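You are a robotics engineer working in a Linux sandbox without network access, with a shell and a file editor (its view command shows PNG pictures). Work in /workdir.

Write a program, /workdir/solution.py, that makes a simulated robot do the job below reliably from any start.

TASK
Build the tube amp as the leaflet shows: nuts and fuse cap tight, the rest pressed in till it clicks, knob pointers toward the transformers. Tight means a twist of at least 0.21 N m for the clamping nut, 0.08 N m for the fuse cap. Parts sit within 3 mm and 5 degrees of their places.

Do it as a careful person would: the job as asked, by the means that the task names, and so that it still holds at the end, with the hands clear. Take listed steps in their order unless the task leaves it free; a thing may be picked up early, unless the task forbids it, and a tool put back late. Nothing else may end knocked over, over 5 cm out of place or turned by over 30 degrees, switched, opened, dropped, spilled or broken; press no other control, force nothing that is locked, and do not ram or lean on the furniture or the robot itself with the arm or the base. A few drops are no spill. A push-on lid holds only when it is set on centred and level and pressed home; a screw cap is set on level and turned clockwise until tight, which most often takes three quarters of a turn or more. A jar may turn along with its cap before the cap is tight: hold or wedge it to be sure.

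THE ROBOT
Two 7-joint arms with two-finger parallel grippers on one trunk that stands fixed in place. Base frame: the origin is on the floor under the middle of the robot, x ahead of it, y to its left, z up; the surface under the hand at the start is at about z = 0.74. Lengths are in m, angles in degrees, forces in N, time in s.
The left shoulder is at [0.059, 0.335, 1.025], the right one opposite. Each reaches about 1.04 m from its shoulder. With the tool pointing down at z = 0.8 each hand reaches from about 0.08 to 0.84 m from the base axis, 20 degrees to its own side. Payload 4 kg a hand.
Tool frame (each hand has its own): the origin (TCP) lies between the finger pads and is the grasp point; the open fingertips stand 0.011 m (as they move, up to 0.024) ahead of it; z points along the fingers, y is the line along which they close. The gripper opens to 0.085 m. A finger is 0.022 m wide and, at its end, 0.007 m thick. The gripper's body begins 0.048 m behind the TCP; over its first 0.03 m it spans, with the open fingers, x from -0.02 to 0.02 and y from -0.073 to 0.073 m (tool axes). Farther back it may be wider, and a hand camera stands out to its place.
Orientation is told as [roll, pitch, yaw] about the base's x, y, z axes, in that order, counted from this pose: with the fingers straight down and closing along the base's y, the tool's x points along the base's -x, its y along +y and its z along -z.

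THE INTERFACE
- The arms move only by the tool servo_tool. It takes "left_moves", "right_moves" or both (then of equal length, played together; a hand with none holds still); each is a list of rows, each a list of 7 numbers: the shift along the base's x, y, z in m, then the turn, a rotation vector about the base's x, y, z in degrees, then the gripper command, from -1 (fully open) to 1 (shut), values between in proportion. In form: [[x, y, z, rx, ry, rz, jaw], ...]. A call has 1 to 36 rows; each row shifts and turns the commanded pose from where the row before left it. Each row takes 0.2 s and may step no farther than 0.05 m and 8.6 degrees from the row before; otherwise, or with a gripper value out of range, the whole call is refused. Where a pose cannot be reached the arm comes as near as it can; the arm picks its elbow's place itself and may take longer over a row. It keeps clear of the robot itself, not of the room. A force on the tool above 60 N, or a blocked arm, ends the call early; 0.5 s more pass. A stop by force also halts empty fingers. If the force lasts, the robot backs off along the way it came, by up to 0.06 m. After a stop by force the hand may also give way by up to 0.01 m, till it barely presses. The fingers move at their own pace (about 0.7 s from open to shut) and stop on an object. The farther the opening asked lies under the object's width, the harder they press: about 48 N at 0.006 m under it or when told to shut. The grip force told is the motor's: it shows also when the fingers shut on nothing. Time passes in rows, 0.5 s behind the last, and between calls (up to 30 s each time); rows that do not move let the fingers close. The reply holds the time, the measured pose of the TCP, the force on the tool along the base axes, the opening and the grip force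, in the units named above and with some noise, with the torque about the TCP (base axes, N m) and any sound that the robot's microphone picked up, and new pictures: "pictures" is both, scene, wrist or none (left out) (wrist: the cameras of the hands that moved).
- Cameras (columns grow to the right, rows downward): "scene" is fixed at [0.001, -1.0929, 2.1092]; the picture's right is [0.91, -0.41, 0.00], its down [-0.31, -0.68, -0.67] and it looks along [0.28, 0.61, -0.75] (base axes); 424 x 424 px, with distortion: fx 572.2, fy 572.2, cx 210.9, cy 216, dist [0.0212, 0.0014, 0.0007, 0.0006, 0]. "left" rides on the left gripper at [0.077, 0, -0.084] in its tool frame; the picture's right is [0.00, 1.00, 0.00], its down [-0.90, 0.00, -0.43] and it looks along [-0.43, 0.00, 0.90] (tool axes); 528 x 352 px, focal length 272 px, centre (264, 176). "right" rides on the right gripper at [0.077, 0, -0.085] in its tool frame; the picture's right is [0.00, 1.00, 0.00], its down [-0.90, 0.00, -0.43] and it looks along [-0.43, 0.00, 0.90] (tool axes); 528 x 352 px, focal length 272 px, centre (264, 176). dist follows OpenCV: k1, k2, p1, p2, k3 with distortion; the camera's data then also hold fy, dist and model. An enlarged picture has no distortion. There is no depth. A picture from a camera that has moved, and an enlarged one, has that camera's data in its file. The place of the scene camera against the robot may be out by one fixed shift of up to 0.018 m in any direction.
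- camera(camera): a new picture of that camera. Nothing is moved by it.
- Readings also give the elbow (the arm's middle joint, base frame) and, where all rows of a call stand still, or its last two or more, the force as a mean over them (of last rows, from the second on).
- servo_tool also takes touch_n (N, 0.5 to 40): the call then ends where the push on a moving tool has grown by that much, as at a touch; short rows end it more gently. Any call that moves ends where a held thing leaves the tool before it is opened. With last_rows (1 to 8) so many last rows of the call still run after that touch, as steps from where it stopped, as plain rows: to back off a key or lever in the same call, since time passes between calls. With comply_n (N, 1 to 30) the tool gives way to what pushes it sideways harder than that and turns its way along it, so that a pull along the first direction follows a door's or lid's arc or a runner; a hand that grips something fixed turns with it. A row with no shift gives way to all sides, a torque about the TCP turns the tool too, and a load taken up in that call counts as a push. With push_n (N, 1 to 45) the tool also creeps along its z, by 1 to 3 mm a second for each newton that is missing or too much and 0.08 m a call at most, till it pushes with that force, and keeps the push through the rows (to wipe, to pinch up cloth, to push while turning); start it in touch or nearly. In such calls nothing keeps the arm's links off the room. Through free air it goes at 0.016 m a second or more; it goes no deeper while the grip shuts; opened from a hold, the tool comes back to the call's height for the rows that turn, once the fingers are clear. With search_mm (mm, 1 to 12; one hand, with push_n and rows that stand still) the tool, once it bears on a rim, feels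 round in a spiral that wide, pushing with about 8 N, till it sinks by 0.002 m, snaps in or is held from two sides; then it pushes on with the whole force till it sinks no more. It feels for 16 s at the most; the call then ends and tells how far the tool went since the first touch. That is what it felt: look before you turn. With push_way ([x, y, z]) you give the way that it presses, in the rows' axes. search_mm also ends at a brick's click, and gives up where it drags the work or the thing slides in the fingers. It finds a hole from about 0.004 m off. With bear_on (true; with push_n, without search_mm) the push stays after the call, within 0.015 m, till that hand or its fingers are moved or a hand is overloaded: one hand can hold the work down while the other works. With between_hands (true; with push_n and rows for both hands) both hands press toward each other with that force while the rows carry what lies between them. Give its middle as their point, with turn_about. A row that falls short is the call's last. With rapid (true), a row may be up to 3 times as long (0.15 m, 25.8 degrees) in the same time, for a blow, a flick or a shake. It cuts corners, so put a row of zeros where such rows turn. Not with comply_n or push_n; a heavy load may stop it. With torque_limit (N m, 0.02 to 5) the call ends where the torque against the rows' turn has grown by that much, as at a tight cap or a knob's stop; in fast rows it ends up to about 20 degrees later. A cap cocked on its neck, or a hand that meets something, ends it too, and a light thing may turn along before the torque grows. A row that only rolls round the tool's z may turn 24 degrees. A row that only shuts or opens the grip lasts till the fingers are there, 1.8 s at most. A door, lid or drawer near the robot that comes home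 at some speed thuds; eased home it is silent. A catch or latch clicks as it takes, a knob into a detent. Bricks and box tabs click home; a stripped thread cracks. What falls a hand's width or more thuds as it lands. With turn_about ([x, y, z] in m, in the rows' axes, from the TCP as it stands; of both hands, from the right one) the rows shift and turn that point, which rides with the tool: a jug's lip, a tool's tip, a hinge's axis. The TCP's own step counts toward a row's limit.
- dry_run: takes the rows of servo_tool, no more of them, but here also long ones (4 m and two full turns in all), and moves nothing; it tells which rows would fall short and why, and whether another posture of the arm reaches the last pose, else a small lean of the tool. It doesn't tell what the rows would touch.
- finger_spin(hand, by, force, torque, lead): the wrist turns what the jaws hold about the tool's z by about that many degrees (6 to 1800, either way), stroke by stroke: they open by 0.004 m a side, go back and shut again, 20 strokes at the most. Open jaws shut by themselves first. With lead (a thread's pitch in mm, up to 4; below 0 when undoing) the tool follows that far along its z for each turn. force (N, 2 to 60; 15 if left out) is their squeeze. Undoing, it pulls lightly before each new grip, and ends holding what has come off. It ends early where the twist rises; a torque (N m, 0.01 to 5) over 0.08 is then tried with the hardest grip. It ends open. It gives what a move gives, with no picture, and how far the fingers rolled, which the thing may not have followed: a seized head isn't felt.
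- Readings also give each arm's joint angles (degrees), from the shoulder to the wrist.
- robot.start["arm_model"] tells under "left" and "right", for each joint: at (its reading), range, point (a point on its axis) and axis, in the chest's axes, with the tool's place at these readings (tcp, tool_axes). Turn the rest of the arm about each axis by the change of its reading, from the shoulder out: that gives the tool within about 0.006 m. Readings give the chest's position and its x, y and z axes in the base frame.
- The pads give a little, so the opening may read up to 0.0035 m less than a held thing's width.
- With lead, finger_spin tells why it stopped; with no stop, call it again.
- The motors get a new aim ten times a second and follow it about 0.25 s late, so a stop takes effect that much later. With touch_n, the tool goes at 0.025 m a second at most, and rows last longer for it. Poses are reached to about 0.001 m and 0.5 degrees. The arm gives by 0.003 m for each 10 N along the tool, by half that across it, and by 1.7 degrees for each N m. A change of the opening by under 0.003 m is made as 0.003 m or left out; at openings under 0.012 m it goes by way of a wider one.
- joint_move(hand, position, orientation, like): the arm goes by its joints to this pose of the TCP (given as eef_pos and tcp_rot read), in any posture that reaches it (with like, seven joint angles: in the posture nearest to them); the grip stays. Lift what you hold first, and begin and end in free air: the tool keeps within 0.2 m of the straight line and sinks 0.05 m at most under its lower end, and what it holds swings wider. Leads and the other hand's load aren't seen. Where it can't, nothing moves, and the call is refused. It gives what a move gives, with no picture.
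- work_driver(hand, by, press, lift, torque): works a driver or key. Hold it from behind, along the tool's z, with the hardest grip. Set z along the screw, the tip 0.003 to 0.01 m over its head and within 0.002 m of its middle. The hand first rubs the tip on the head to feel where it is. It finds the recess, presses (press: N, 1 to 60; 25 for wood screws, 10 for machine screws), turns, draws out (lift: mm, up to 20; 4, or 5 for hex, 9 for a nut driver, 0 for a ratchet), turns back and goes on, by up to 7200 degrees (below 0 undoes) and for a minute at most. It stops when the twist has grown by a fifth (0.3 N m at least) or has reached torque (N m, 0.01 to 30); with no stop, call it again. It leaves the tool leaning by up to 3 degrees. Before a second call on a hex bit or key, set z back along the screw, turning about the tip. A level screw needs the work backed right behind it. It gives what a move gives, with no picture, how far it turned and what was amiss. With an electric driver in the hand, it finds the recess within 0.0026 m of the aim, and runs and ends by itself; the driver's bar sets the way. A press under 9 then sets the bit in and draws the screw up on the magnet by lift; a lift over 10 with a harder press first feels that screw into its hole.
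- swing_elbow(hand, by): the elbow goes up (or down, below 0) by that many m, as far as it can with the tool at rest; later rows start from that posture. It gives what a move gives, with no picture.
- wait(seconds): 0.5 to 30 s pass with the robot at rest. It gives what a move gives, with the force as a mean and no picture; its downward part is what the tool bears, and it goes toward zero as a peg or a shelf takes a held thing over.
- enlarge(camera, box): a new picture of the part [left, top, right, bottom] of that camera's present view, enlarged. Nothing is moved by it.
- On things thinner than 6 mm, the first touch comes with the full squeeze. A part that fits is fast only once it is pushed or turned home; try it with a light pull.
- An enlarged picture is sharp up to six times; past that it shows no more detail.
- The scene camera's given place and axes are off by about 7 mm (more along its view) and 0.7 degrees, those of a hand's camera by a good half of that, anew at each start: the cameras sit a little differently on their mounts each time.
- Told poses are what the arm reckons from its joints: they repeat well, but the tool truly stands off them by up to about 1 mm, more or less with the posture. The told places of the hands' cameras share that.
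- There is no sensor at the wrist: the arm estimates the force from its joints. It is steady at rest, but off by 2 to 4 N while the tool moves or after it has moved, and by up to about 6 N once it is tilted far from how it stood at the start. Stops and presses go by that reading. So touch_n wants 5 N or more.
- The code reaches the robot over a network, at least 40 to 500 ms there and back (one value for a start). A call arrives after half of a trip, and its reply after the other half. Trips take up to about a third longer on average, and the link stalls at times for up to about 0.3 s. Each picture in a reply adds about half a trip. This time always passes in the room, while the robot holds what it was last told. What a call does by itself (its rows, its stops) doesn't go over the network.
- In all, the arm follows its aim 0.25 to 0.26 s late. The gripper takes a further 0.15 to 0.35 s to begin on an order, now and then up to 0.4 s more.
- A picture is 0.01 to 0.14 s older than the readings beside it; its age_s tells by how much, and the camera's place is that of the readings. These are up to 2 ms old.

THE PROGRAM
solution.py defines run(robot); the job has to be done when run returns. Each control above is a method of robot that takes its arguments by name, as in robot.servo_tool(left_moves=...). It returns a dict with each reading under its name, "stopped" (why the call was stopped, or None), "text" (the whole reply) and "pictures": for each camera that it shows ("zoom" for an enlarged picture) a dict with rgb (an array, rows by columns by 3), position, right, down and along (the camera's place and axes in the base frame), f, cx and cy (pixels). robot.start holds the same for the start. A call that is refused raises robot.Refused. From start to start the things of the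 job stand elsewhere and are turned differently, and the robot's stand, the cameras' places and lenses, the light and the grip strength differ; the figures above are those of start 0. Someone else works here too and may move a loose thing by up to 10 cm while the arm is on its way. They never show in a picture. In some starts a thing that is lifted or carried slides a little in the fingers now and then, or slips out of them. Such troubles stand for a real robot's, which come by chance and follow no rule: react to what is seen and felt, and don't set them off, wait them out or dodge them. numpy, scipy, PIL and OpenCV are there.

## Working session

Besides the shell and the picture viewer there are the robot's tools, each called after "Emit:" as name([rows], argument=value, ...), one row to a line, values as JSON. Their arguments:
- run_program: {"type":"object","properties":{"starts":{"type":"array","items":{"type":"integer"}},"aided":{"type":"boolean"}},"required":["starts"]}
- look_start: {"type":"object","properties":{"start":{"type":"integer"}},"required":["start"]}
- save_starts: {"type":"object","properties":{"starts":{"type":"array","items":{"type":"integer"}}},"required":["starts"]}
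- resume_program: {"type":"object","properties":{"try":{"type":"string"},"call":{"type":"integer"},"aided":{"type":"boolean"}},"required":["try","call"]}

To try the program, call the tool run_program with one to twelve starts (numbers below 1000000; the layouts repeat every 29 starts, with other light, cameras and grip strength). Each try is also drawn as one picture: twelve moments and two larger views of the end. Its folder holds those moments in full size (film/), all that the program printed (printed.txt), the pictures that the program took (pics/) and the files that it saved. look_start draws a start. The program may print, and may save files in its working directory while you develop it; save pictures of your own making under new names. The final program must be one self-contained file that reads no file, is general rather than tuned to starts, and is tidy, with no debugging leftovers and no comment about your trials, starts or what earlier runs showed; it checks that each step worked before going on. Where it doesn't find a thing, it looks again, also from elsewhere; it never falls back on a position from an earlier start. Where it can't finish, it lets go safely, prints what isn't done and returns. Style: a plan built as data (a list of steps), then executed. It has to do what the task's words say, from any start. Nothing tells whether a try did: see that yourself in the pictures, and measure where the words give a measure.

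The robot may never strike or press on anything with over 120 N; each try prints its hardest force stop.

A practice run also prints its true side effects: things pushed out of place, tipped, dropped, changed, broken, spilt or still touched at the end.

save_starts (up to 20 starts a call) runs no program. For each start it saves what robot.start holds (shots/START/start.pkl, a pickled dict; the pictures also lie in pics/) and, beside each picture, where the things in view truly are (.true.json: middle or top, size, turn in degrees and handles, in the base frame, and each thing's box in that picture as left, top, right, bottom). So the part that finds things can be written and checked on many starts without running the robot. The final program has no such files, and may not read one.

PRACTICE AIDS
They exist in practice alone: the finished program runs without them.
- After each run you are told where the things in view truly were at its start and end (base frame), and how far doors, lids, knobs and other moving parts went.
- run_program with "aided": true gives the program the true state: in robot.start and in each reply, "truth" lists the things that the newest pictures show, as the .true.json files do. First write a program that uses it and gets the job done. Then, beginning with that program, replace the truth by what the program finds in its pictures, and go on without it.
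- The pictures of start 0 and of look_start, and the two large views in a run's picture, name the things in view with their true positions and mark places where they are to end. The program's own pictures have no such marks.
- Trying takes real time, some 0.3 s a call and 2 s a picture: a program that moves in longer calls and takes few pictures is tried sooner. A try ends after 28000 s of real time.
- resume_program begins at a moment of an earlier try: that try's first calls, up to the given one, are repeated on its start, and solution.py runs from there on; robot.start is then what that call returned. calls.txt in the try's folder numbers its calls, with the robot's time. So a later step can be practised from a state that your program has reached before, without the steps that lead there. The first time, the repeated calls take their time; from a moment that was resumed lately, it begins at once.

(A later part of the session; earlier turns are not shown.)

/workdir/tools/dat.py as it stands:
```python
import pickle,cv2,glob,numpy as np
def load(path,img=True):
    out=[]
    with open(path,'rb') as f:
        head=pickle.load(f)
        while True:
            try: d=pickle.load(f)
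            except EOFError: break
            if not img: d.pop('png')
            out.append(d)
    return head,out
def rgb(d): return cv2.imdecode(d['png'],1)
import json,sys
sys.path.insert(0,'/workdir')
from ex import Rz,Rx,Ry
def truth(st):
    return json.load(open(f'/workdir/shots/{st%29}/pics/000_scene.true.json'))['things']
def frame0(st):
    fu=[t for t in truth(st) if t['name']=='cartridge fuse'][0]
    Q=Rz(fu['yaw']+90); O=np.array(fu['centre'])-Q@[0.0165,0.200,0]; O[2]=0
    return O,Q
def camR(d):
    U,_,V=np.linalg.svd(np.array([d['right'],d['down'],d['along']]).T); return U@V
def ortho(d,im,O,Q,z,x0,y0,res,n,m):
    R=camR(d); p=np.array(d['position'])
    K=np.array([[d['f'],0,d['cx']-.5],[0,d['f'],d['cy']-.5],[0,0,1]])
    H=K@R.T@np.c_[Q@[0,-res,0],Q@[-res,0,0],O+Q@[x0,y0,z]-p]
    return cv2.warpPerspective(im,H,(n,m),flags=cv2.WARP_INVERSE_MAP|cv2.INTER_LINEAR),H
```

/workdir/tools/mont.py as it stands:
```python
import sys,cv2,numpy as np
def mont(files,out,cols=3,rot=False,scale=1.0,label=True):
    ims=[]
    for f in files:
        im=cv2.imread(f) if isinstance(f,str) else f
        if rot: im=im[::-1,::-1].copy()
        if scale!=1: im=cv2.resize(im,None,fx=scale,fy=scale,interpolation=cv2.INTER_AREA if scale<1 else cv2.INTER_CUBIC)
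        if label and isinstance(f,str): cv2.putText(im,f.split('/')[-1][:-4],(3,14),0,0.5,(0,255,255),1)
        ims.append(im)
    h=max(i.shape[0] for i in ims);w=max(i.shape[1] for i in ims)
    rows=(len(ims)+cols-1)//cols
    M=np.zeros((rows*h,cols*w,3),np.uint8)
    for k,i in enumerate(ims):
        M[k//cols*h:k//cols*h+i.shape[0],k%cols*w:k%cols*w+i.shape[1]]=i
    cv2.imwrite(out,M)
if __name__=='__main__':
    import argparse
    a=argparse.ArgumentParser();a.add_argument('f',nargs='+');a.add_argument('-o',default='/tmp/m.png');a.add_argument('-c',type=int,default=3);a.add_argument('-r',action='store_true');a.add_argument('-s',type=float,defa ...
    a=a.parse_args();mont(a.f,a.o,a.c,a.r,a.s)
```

View /tmp/m.png

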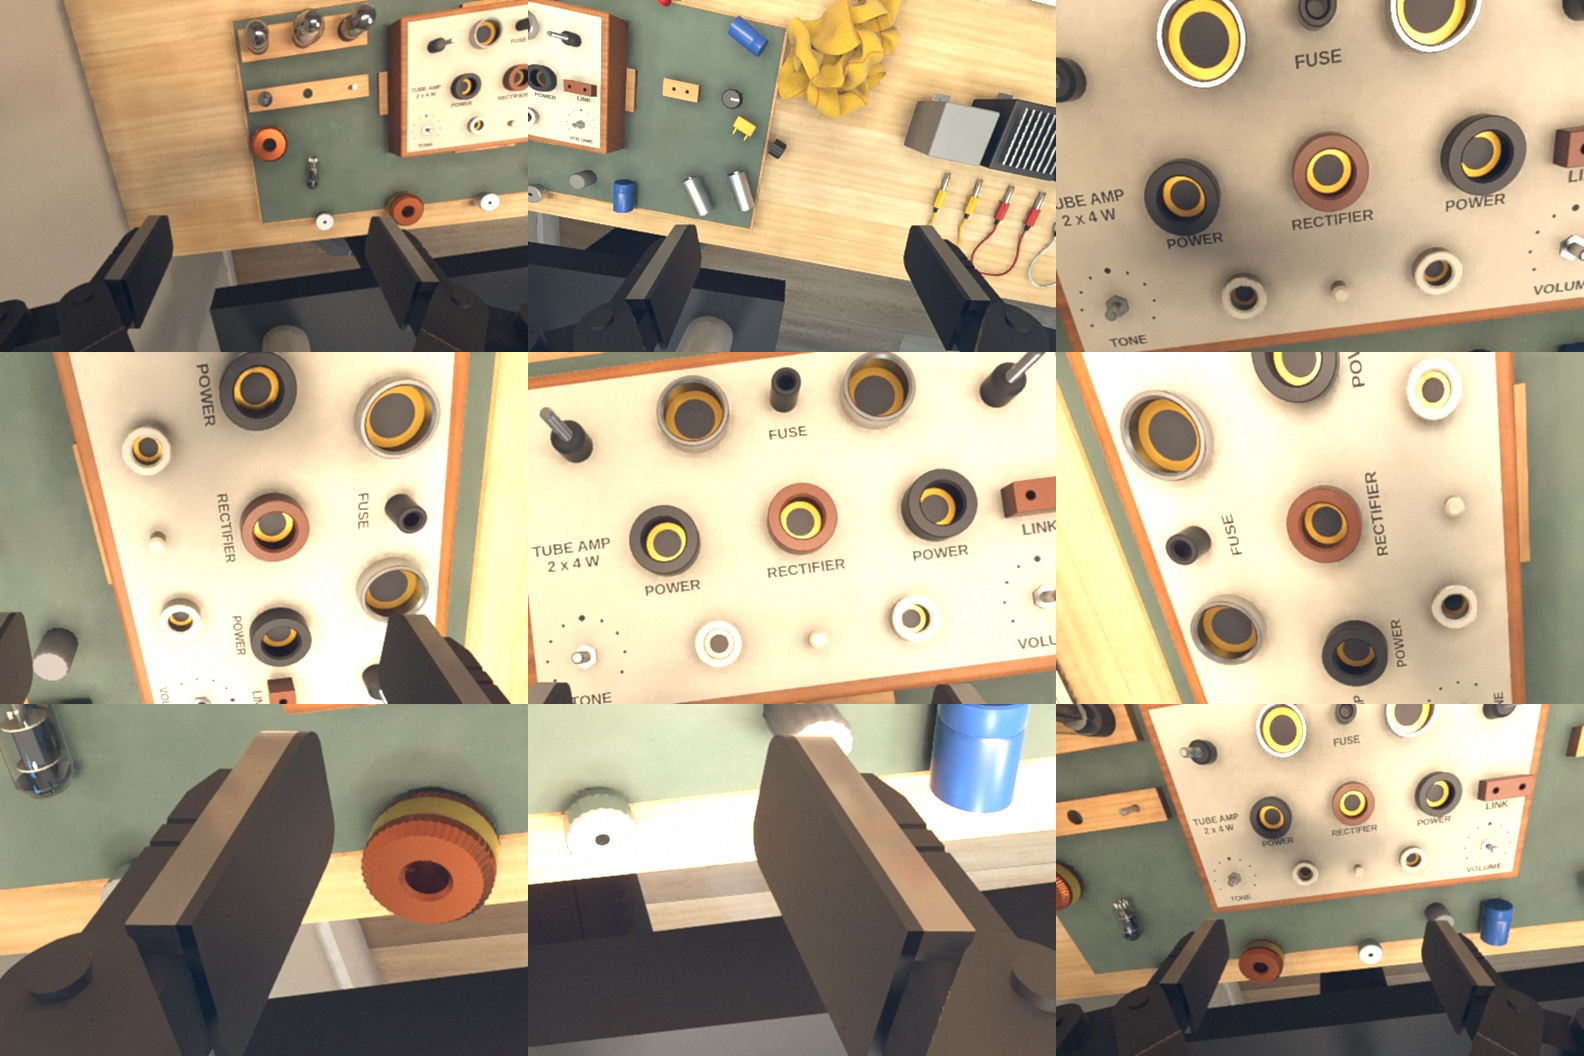

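```bash
cd /workdir; python3 -c "
import sys;sys.path.insert(0,'tools')
from dat import *
from mont import mont
S=pickle.load(open('runs/005_start14/shots.pkl','rb'))
print([(i,d['hand'],d['tag'],round(d['f'])) for i,d in enumerate(S)])
S2=pickle.load(open('runs/006_start14/shots.pkl','rb'))
print([(i,d['hand'][0],d['tag'],round(d['f'])) for i,d in enumerate(S2)])
"; cat tools/sh.py; ls start0/pics; cat start0/pics/000_left.json
```

```text
[(0, 'left', 'chassis', 272), (1, 'left', 'chz', 958), (2, 'left', 'chz', 958), (3, 'left', 'chz', 958), (4, 'left', 'chz', 958), (5, 'left', 'chassis', 272), (6, 'left', 'chz', 958), (7, 'left', 'chz', 958), (8, 'left', 'chz', 958), (9, 'left', 'chz', 958), (10, 'left', 'chassis', 272), (11, 'left', 'chz', 958), (12, 'left', 'chz', 958), (13, 'left', 'chz', 958), (14, 'left', 'chz', 958), (15, 'left', 'chassis', 272), (16, 'left', 'chz', 958), (17, 'left', 'chz', 958), (18, 'left', 'chz', 958), (19, 'left', 'chz', 958), (20, 'left', 'chassis', 272), (21, 'left', 'chz', 958), (22, 'left', 'chz', 958), (23, 'left', 'chz', 958), (24, 'left', 'chz', 958), (25, 'left', 'chassis', 272), (26, 'left', 'chz', 958), (27, 'left', 'chz', 958), (28, 'left', 'chz', 958), (29, 'left', 'chz', 958), (30, 'left', 'chassis', 272), (31, 'left', 'chz', 958), (32, 'left', 'chz', 958), (33, 'left', 'chz', 958), (34, 'left', 'chz', 958), (35, 'left', 'chassis', 272), (36, 'left', 'chz', 958), (37, 'left', 'chz', 958), (38, 'left', 'chz', 958), (39, 'left', 'chz', 958)]
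[(0, 'r', 'ov', 272), (1, 'l', 'ov', 272), (2, 'l', 'ring transformer', 1344), (3, 'l', 'ring transformer', 1344), (4, 'l', 'ring transformer', 1331), (5, 'l', 'ring transformer', 1331), (6, 'l', 'power tube', 871), (7, 'l', 'power tube', 871), (8, 'l', 'power tube', 871), (9, 'l', 'power tube', 871), (10, 'l', 'cartridge fuse', 1597), (11, 'l', 'cartridge fuse', 1597), (12, 'l', 'cartridge fuse', 1597), (13, 'l', 'cartridge fuse', 1597), (14, 'l', 'clamping nut', 1597), (15, 'l', 'clamping nut', 1597), (16, 'l', 'clamping nut', 1597), (17, 'l', 'clamping nut', 1597), (18, 'l', 'small tube', 1331), (19, 'l', 'small tube', 1344), (20, 'l', 'small tube', 1344), (21, 'l', 'small tube', 1331), (22, 'l', 'rectifier tube', 753), (23, 'l', 'rectifier tube', 753), (24, 'l', 'rectifier tube', 757), (25, 'l', 'rectifier tube', 755), (26, 'l', 'power tube', 871), (27, 'l', 'power tube', 871), (28, 'l', 'power tube', 871), (29, 'l', 'power tube', 871), (30, 'l', 'small tube', 1597), (31, 'l', 'small tube', 1344), (32, 'l', 'small tube', 1208), (33, 'l', 'small tube', 1344), (34, 'r', 'tube shield', 1229), (35, 'r', 'tube shield', 1213), (36, 'r', 'tube shield', 1229), (37, 'r', 'tube shield', 1229), (38, 'r', 'can capacitor', 1498), (39, 'r', 'can capacitor', 1498), (40, 'r', 'can capacitor', 1513), (41, 'r', 'can capacitor', 1513), (42, 'r', 'pointer knob', 1597), (43, 'r', 'pointer knob', 1597), (44, 'r', 'pointer knob', 1597), (45, 'r', 'pointer knob', 1597)]
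import sys,pickle,cv2,numpy as np
sys.path.insert(0,'/workdir/tools')
from mont import mont
import argparse
a=argparse.ArgumentParser();a.add_argument('f');a.add_argument('i');a.add_argument('-o',default='/tmp/m.png');a.add_argument('-c',type=int,default=3);a.add_argument('-r',action='store_true');a.add_argument('-s',type=float,default=1)
a=a.parse_args()
S=pickle.load(open(a.f,'rb'))
idx=eval(a.i)
ims=[]
for i in idx:
    if i>=len(S): break
    im=S[i]['rgb'][:,:,::-1].copy()
    if a.r: im=im[::-1,::-1].copy()
    cv2.putText(im,f"{i} {S[i]['tag']}",(3,14),0,0.5,(0,255,255),1)
    ims.append(im)
mont(ims,a.o,a.c,False,a.s)
print(len(S))
000_left.json
000_left.png
000_right.json
000_right.png
000_scene.json
000_scene.png
{"position": [0.4346, 0.1861, 1.1053], "right": [-0.0001, 1.0, 0.0009], "down": [0.9029, -0.0003, 0.4298], "along": [0.4298, 0.0009, -0.9029], "f": 272.3, "cx": 264.0, "cy": 176.0, "age_s": 0.093}
```

```bash
cd /workdir; python3 tools/sh.py runs/005_start14/shots.pkl "[6,7,8,9,16,17,18,19,26,27,28,29]" -c 3 -r
```

```text
40
```

View /tmp/m.png

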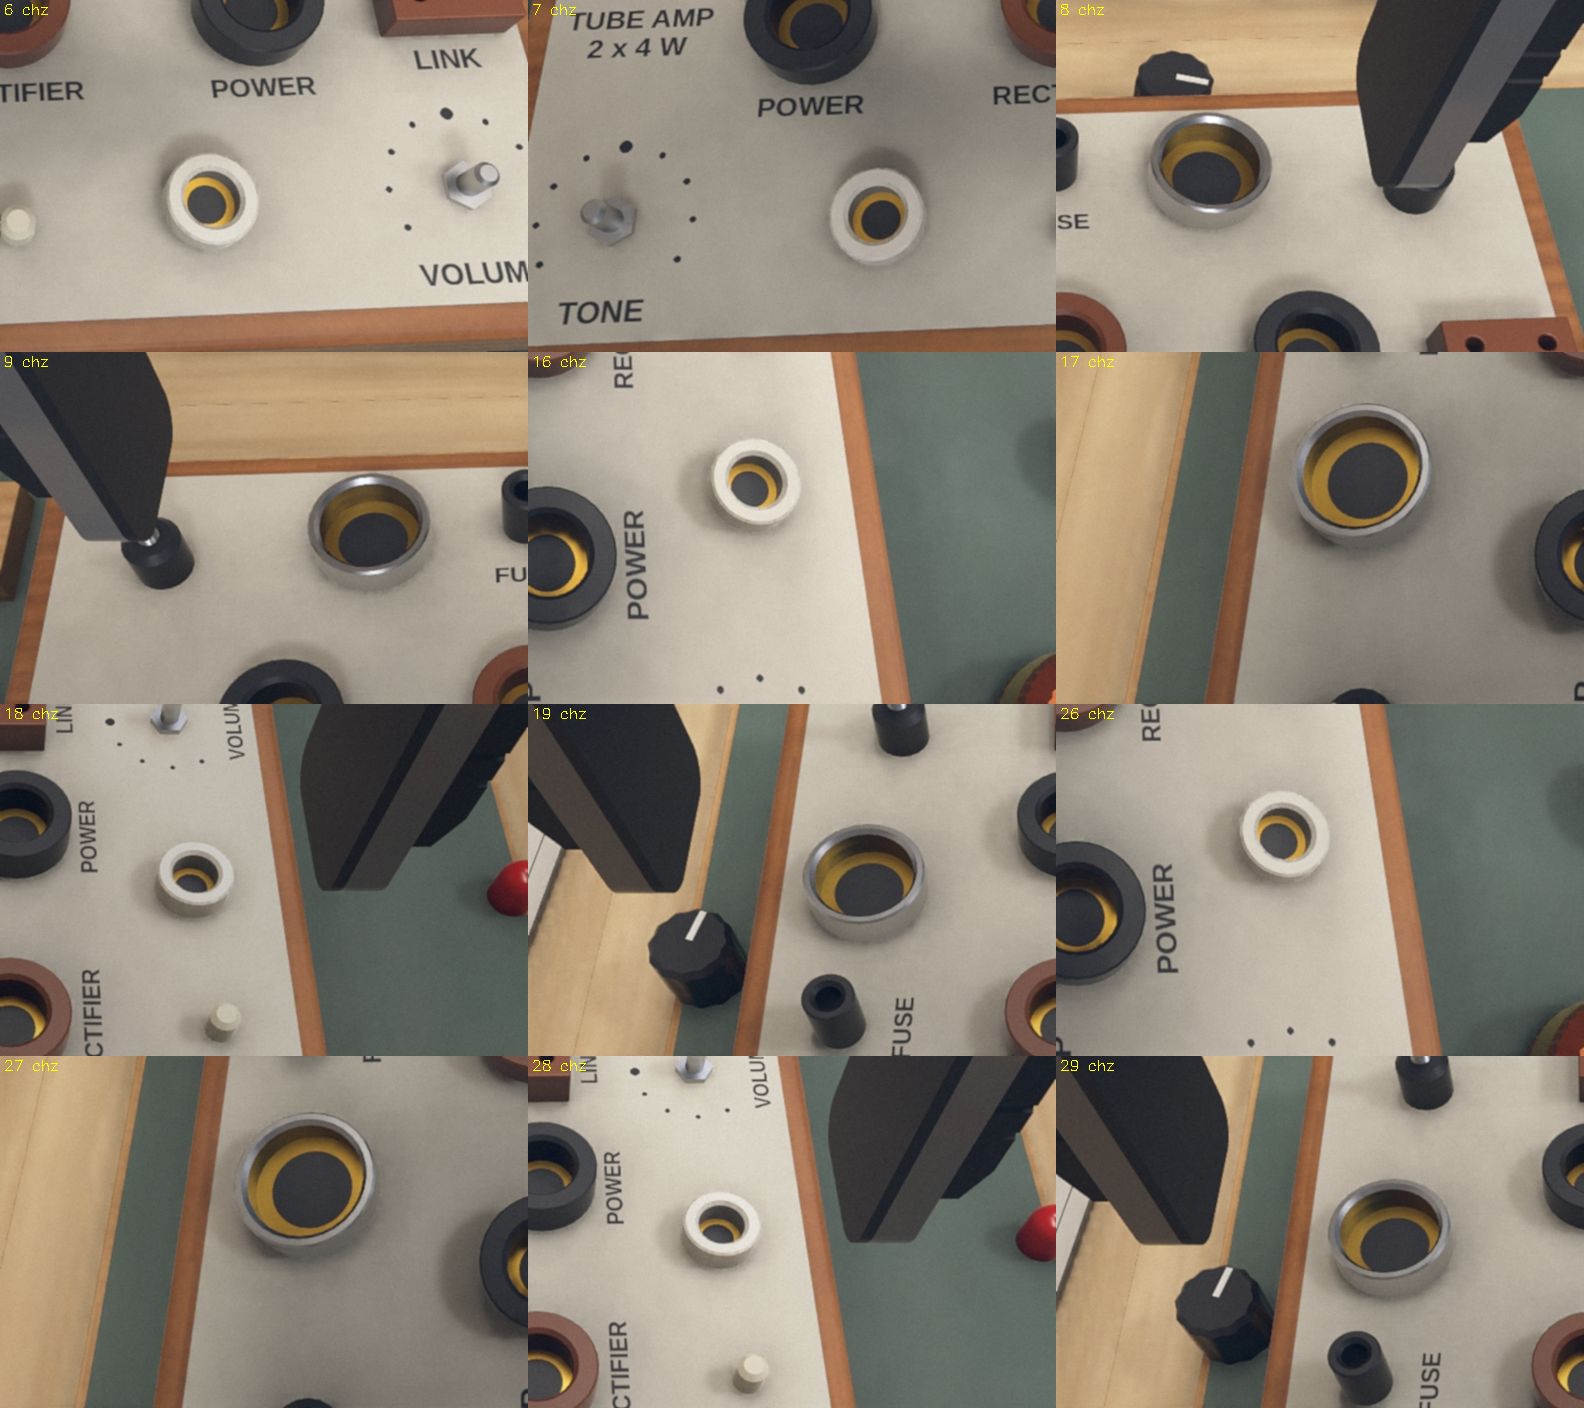

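```bash
mkdir -p /workdir/src && cd /workdir && cat > src/00_head.py <<'E'
"""Builds the tube amp as its leaflet shows, with two arms and their hand cameras."""
import base64
import itertools
import zlib
from dataclasses import dataclass, field

import cv2
import numpy as np
from scipy.spatial.transform import Rotation
E
cat > src/10_geometry.py <<'E'
# ---------------------------------------------------------------- geometry

MM = 0.001
X, Y, Z = np.eye(3)


def unit(v):
    v = np.asarray(v, float)
    return v / np.maximum(np.linalg.norm(v, axis=-1, keepdims=True), 1e-12)


def angle(a, b):
    """The angle between two directions, in degrees."""
    return float(np.degrees(np.arccos(np.clip(unit(a) @ unit(b), -1, 1))))


def turn(axis, degrees):
    return cv2.Rodrigues(np.radians(degrees) * unit(axis))[0]


def turn_vector(matrix):
    """A rotation as a vector, in degrees."""
    return Rotation.from_matrix(matrix).as_rotvec(degrees=True)


def axes(z, x=(1, 0.001, 0.002)):
    """A rotation with the given z axis, and its x axis as near to x as can be."""
    z = unit(z)
    x = unit(np.asarray(x, float) - z * (z @ x))
    return np.column_stack([x, np.cross(z, x), z])


class Pose:
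    """A rigid placement: outer point = R @ inner point + p."""

    def __init__(self, p=(0, 0, 0), R=np.eye(3)):
        self.p, self.R = np.array(p, float), np.array(R, float)

    def __matmul__(self, other):
        return Pose(self.outer(other.p), self.R @ other.R)

    def inverse(self):
        return Pose(-self.p @ self.R, self.R.T)

    def outer(self, points):
        return np.asarray(points) @ self.R.T + self.p

    def inner(self, points):
        return (np.asarray(points) - self.p) @ self.R

    def shifted(self, shift):
        return Pose(self.p + shift, self.R)

    def nudged(self, twist):
        """Moved along and about its own axes: a shift in m, then a rotation vector in rad."""
        return self @ Pose(twist[:3], cv2.Rodrigues(np.array(twist[3:6], float))[0])

    def toward(self, other, share):
        spin = np.radians(turn_vector(other.R @ self.R.T)) * share
        return Pose(self.p + (other.p - self.p) * share, cv2.Rodrigues(spin)[0] @ self.R)

    @property
    def z(self):
        return self.R[:, 2]


class Lathe:
    """A solid of revolution about z.

    Its profile, (radius, height) in mm, starts on the axis below and ends on it above.
    A sharp corner is a visible rim; so is a point on a straight run, where the colour changes.
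    """
    CELL, BORDER = 0.2 * MM, 0.012

    def __init__(self, *profile):
        self.profile = np.array(profile, float) * MM
        self.radius = self.profile[:, 0].max()
        self.bottom, self.top = self.profile[:, 1].min(), self.profile[:, 1].max()
        self.middle = Z * (self.bottom + self.top) / 2
        self.reach = np.hypot(self.radius, (self.top - self.bottom) / 2)
        runs = unit(np.diff(self.profile, axis=0))
        self.normals = runs[:, ::-1] * [1, -1]
        bends = (runs[:-1] * runs[1:]).sum(1)
        self.is_rim = (bends < 0.75) | (bends > 0.99999)
        self.origin = np.array([-self.radius, self.bottom]) - self.BORDER
        self.size = np.array([2 * self.radius, self.top - self.bottom]) + 2 * self.BORDER
        solid = np.zeros((self.size[::-1] / self.CELL).astype(int) + 2, np.uint8)
        section = np.vstack([self.profile, self.profile[::-1] * [-1, 1]])
        cv2.fillPoly(solid, [np.rint((section - self.origin) / self.CELL).astype(np.int32)], 1)
        outside, inside = (cv2.distanceTransform(m, cv2.DIST_L2, 0) for m in (1 - solid, solid))
        self.depths = (outside - np.maximum(inside - 1, 0)) * self.CELL

    def distance(self, points):
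        """Signed distance to the surface, below zero inside."""
        r = np.hypot(points[..., 0], points[..., 1]) - self.origin[0]
        z = points[..., 2] - self.origin[1]
        near_r, near_z = np.minimum(r, self.size[0]), np.clip(z, 0, self.size[1])
        cell = ((near_z / self.CELL + 0.5).astype(int), (near_r / self.CELL + 0.5).astype(int))
        return self.depths[cell] + np.hypot(r - near_r, z - near_z)

    def outline(self, eye, step):
        """Points on the rims and contours as seen from eye, with the direction of the edge."""
        points, tangents = [], []
        away, bearing = np.hypot(eye[0], eye[1]), np.arctan2(eye[1], eye[0])
        level = self.profile[:-1, 0] * self.normals[:, 0]
        level = level - self.normals[:, 1] * (eye[2] - self.profile[:-1, 1])
        for k, (r, z) in enumerate(self.profile[1:-1]):
            phi = np.linspace(0, 2 * np.pi, max(10, int(2 * np.pi * r / step)), endpoint=False)
            if not self.is_rim[k]:
                facing = np.outer(self.normals[k:k + 2, 0], away * np.cos(phi - bearing))
                facing = facing > level[k:k + 2, None]
                phi = phi[facing[0] != facing[1]]
            c, s = np.cos(phi), np.sin(phi)
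            points.append(np.column_stack([r * c, r * s, z + 0 * c]))
            tangents.append(np.column_stack([-s, c, 0 * c]))
        for k, (a, b) in enumerate(zip(self.profile, self.profile[1:])):
            count = int(round(np.linalg.norm(b - a) / step))
            if count and abs(level[k]) < self.normals[k, 0] * away:
                r, z = (a + np.outer((np.arange(count) + 0.5) / count, b - a)).T
                for side in (-1, 1):
                    phi = bearing + side * np.arccos(level[k] / (self.normals[k, 0] * away))
                    out = np.array([np.cos(phi), np.sin(phi), 0])
                    points.append(np.outer(r, out) + np.outer(z, Z))
                    along = unit(out * (b - a)[0] + Z * (b - a)[1])
                    tangents.append(np.tile(along, (count, 1)))
        return np.vstack(points), np.vstack(tangents)


class Box:
    """A block between two corners, given in mm."""

    def __init__(self, low, high):
        low, high = np.array(low, float) * MM, np.array(high, float) * MM
        self.middle, self.half = (low + high) / 2, abs(high - low) / 2
        self.reach = np.linalg.norm(self.half)

    def distance(self, points):
        beyond = abs(points - self.middle) - self.half
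        return np.linalg.norm(np.maximum(beyond, 0), axis=-1) + np.minimum(beyond.max(-1), 0)

    def outline(self, eye, step):
        points, tangents = [], []
        for k, a, b in itertools.product(range(3), (-1, 1), (-1, 1)):
            count = min(int(2 * self.half[k] / step), 30)
            along = np.outer((np.arange(count) + 0.5) / max(count, 1) * 2 - 1, np.eye(3)[k])
            points.append(self.middle + (along + np.roll([0, a, b], k)) * self.half)
            tangents.append(np.tile(np.eye(3)[k], (count, 1)))
        return np.vstack(points), np.vstack(tangents)


class Group:
    """Several solids, each with its pose."""

    def __init__(self, members):
        self.members = list(members)
        self.middles = np.array([pose.outer(shape.middle) for shape, pose in self.members])
        self.reaches = np.array([shape.reach for shape, _ in self.members])
        self.middle = self.middles.mean(0)
        self.reach = (np.linalg.norm(self.middles - self.middle, axis=1) + self.reaches).max()

    def distance(self, points, limit=0.03):
        """As for a single solid, but no more than limit."""
        flat = points.reshape(-1, 3)
        result = np.full(len(flat), limit)
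        squares = (flat ** 2).sum(1) - 2 * self.middles @ flat.T
        near = squares < ((self.reaches + limit) ** 2 - (self.middles ** 2).sum(1))[:, None]
        for k in np.flatnonzero(near.any(1)):
            shape, pose = self.members[k]
            which = np.flatnonzero(near[k])
            result[which] = np.minimum(result[which], shape.distance(pose.inner(flat[which])))
        return result.reshape(points.shape[:-1])

    def outline(self, eye, step):
        points, tangents = [], []
        for shape, pose in self.members:
            own, along = shape.outline(pose.inner(eye), step)
            points.append(pose.outer(own))
            tangents.append(along @ pose.R.T)
        return np.vstack(points), np.vstack(tangents)


SIGHT_STEPS = np.cumsum(np.geomspace(0.8, 14, 20)) * MM


def in_sight(solid, points, eye):
    """Which of the points the solid does not hide from eye."""
    rays = unit(eye - points)
    probes = points[:, None] + rays[:, None] * SIGHT_STEPS[:, None]
    return solid.distance(probes).min(1) > -0.15 * MM
E
cat > build.py <<'E'
import glob,sys
out='\n\n'.join(open(f).read().rstrip('\n')+'\n' for f in sorted(glob.glob('/workdir/src/[0-9]*.py')))
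open(sys.argv[1] if len(sys.argv)>1 else '/workdir/sol.py','w').write(out)
E
python3 build.py; python3 -c "
import sys;sys.path.insert(0,'tools')
from dat import *
from mont import mont
h,D=load('runs/010_start24/data.pkl')
O,Q=frame0(24)
ims=[]
for i in (2,6,20,24):
    d=D[i]
    im,H=ortho(d,rgb(d)[...,::-1].copy(),O,Q,0.795,0.11,0.16,0.0004,800,550)
    for x in range(-100,101,20):
        cv2.line(im,(0,int((110-x)/.4)),(800,int((110-x)/.4)),(0,0,255) if x==0 else (255,128,0),1)
    for y in range(-160,161,20):
        cv2.line(im,(int((160-y)/.4),0),(int((160-y)/.4),550),(0,0,255) if y==0 else (255,128,0),1)
    ims.append(im)
mont(ims,'/tmp/m.png',2)
"
```

```text
(no output)
```

View /tmp/m.png

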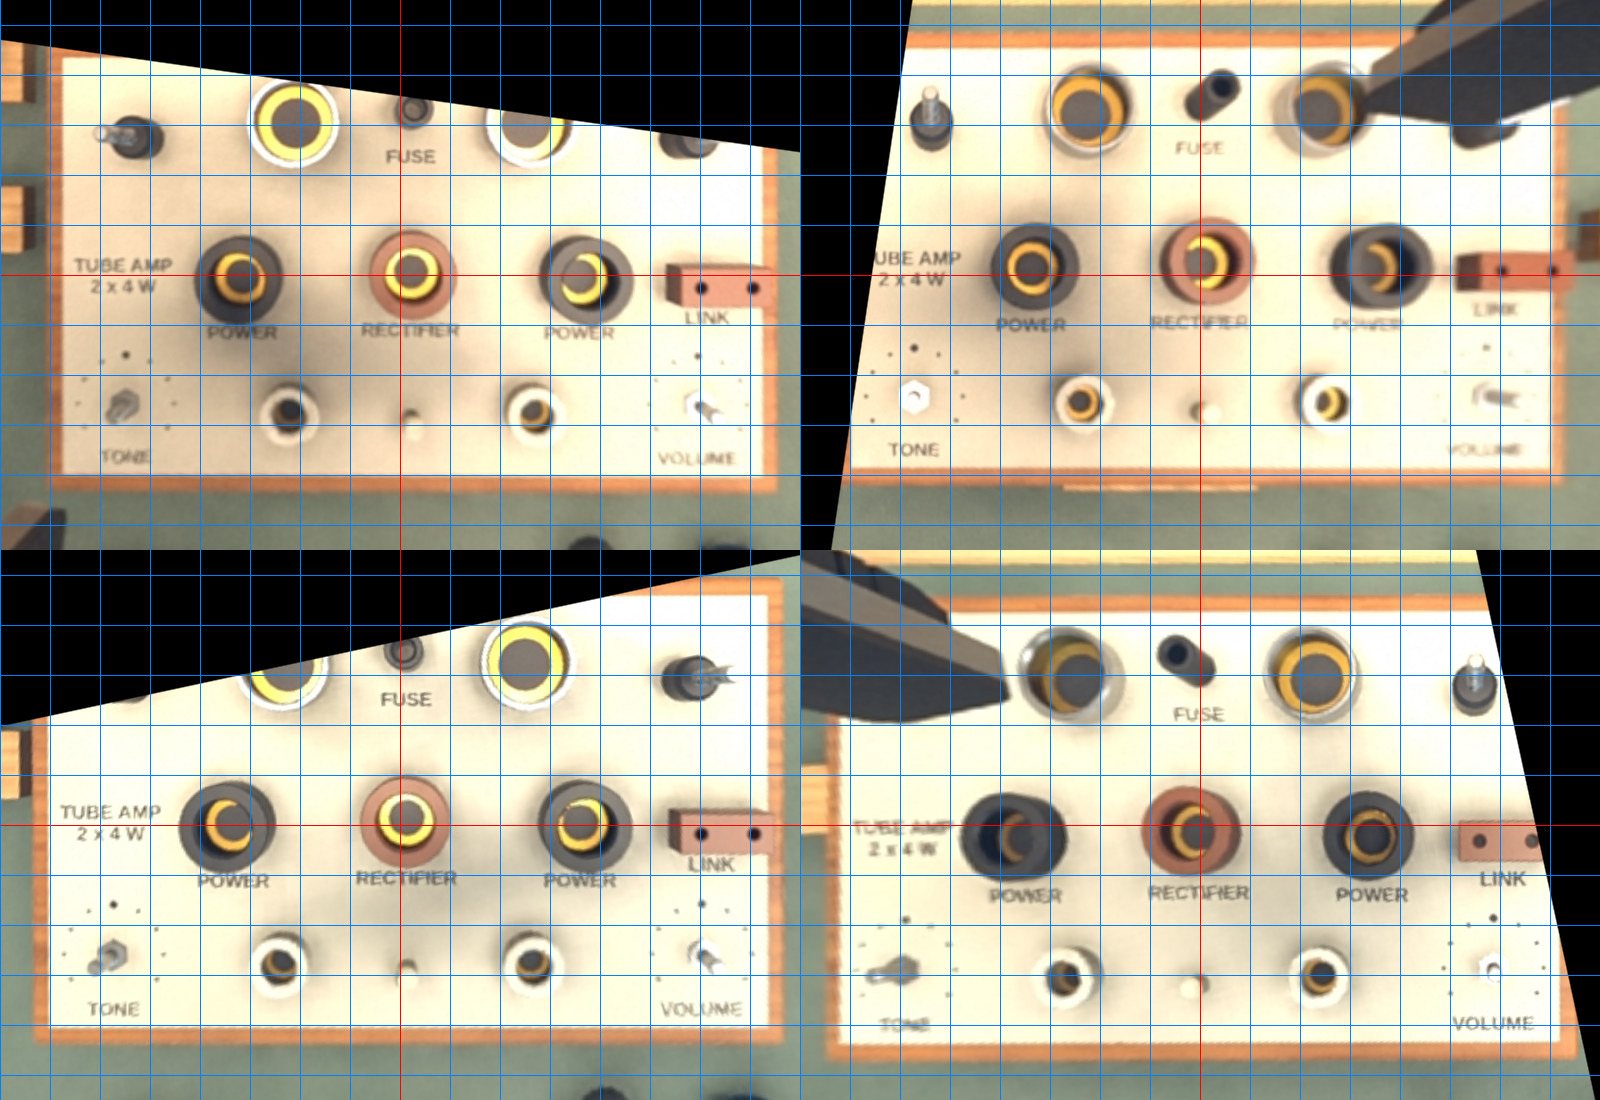

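```bash
cd /workdir; python3 -c "
import sys;sys.path.insert(0,'tools')
from dat import *
from mont import mont
import collections
S=collections.defaultdict(set)
for st in range(29):
    for f in glob.glob(f'shots/{st}/pics/*.true.json'):
        for t in json.load(open(f))['things']: S[t['name']].add(tuple(t['size']))
for k,v in S.items(): print(k,sorted(v)[:8],len(v))
ims=[]
for p in sorted(glob.glob('runs/0[01][90]_start*/data.pkl'))[:20]:
    st=int(p.split('start')[1].split('/')[0])
    h,D=load(p); O,Q=frame0(st)
    C=[d for d in D if d['tag']=='cal' and d['hand']=='right']
    d=C[min(3,len(C)-1)]
    im,H=ortho(d,rgb(d)[...,::-1].copy(),O,Q,0.795,0.11,0.16,0.0008,400,275)
    for y in range(-120,121,60): cv2.line(im,(int((160-y)/.8),0),(int((160-y)/.8),550),(255,128,0),1)
    for x in (-60,0,60): cv2.line(im,(0,int((110-x)/.8)),(800,int((110-x)/.8)),(255,128,0),1)
    cv2.putText(im,str(st),(3,14),0,.5,(0,0,255),2)
    ims.append(im)
mont(ims,'/tmp/m.png',4)
"
```

```text
ring transformer [(0.054, 0.054, 0.026)] 1
cartridge fuse [(0.006, 0.006, 0.032)] 1
clamping nut [(0.03, 0.03, 0.016)] 1
can capacitor [(0.028, 0.028, 0.048)] 1
power tube [(0.03, 0.03, 0.083)] 1
small tube [(0.021, 0.021, 0.054)] 1
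tube shield [(0.028, 0.028, 0.059)] 1
pointer knob [(0.028, 0.028, 0.02)] 1
rectifier tube [(0.038, 0.038, 0.096)] 1
fuse cap [(0.025, 0.025, 0.026)] 1
```

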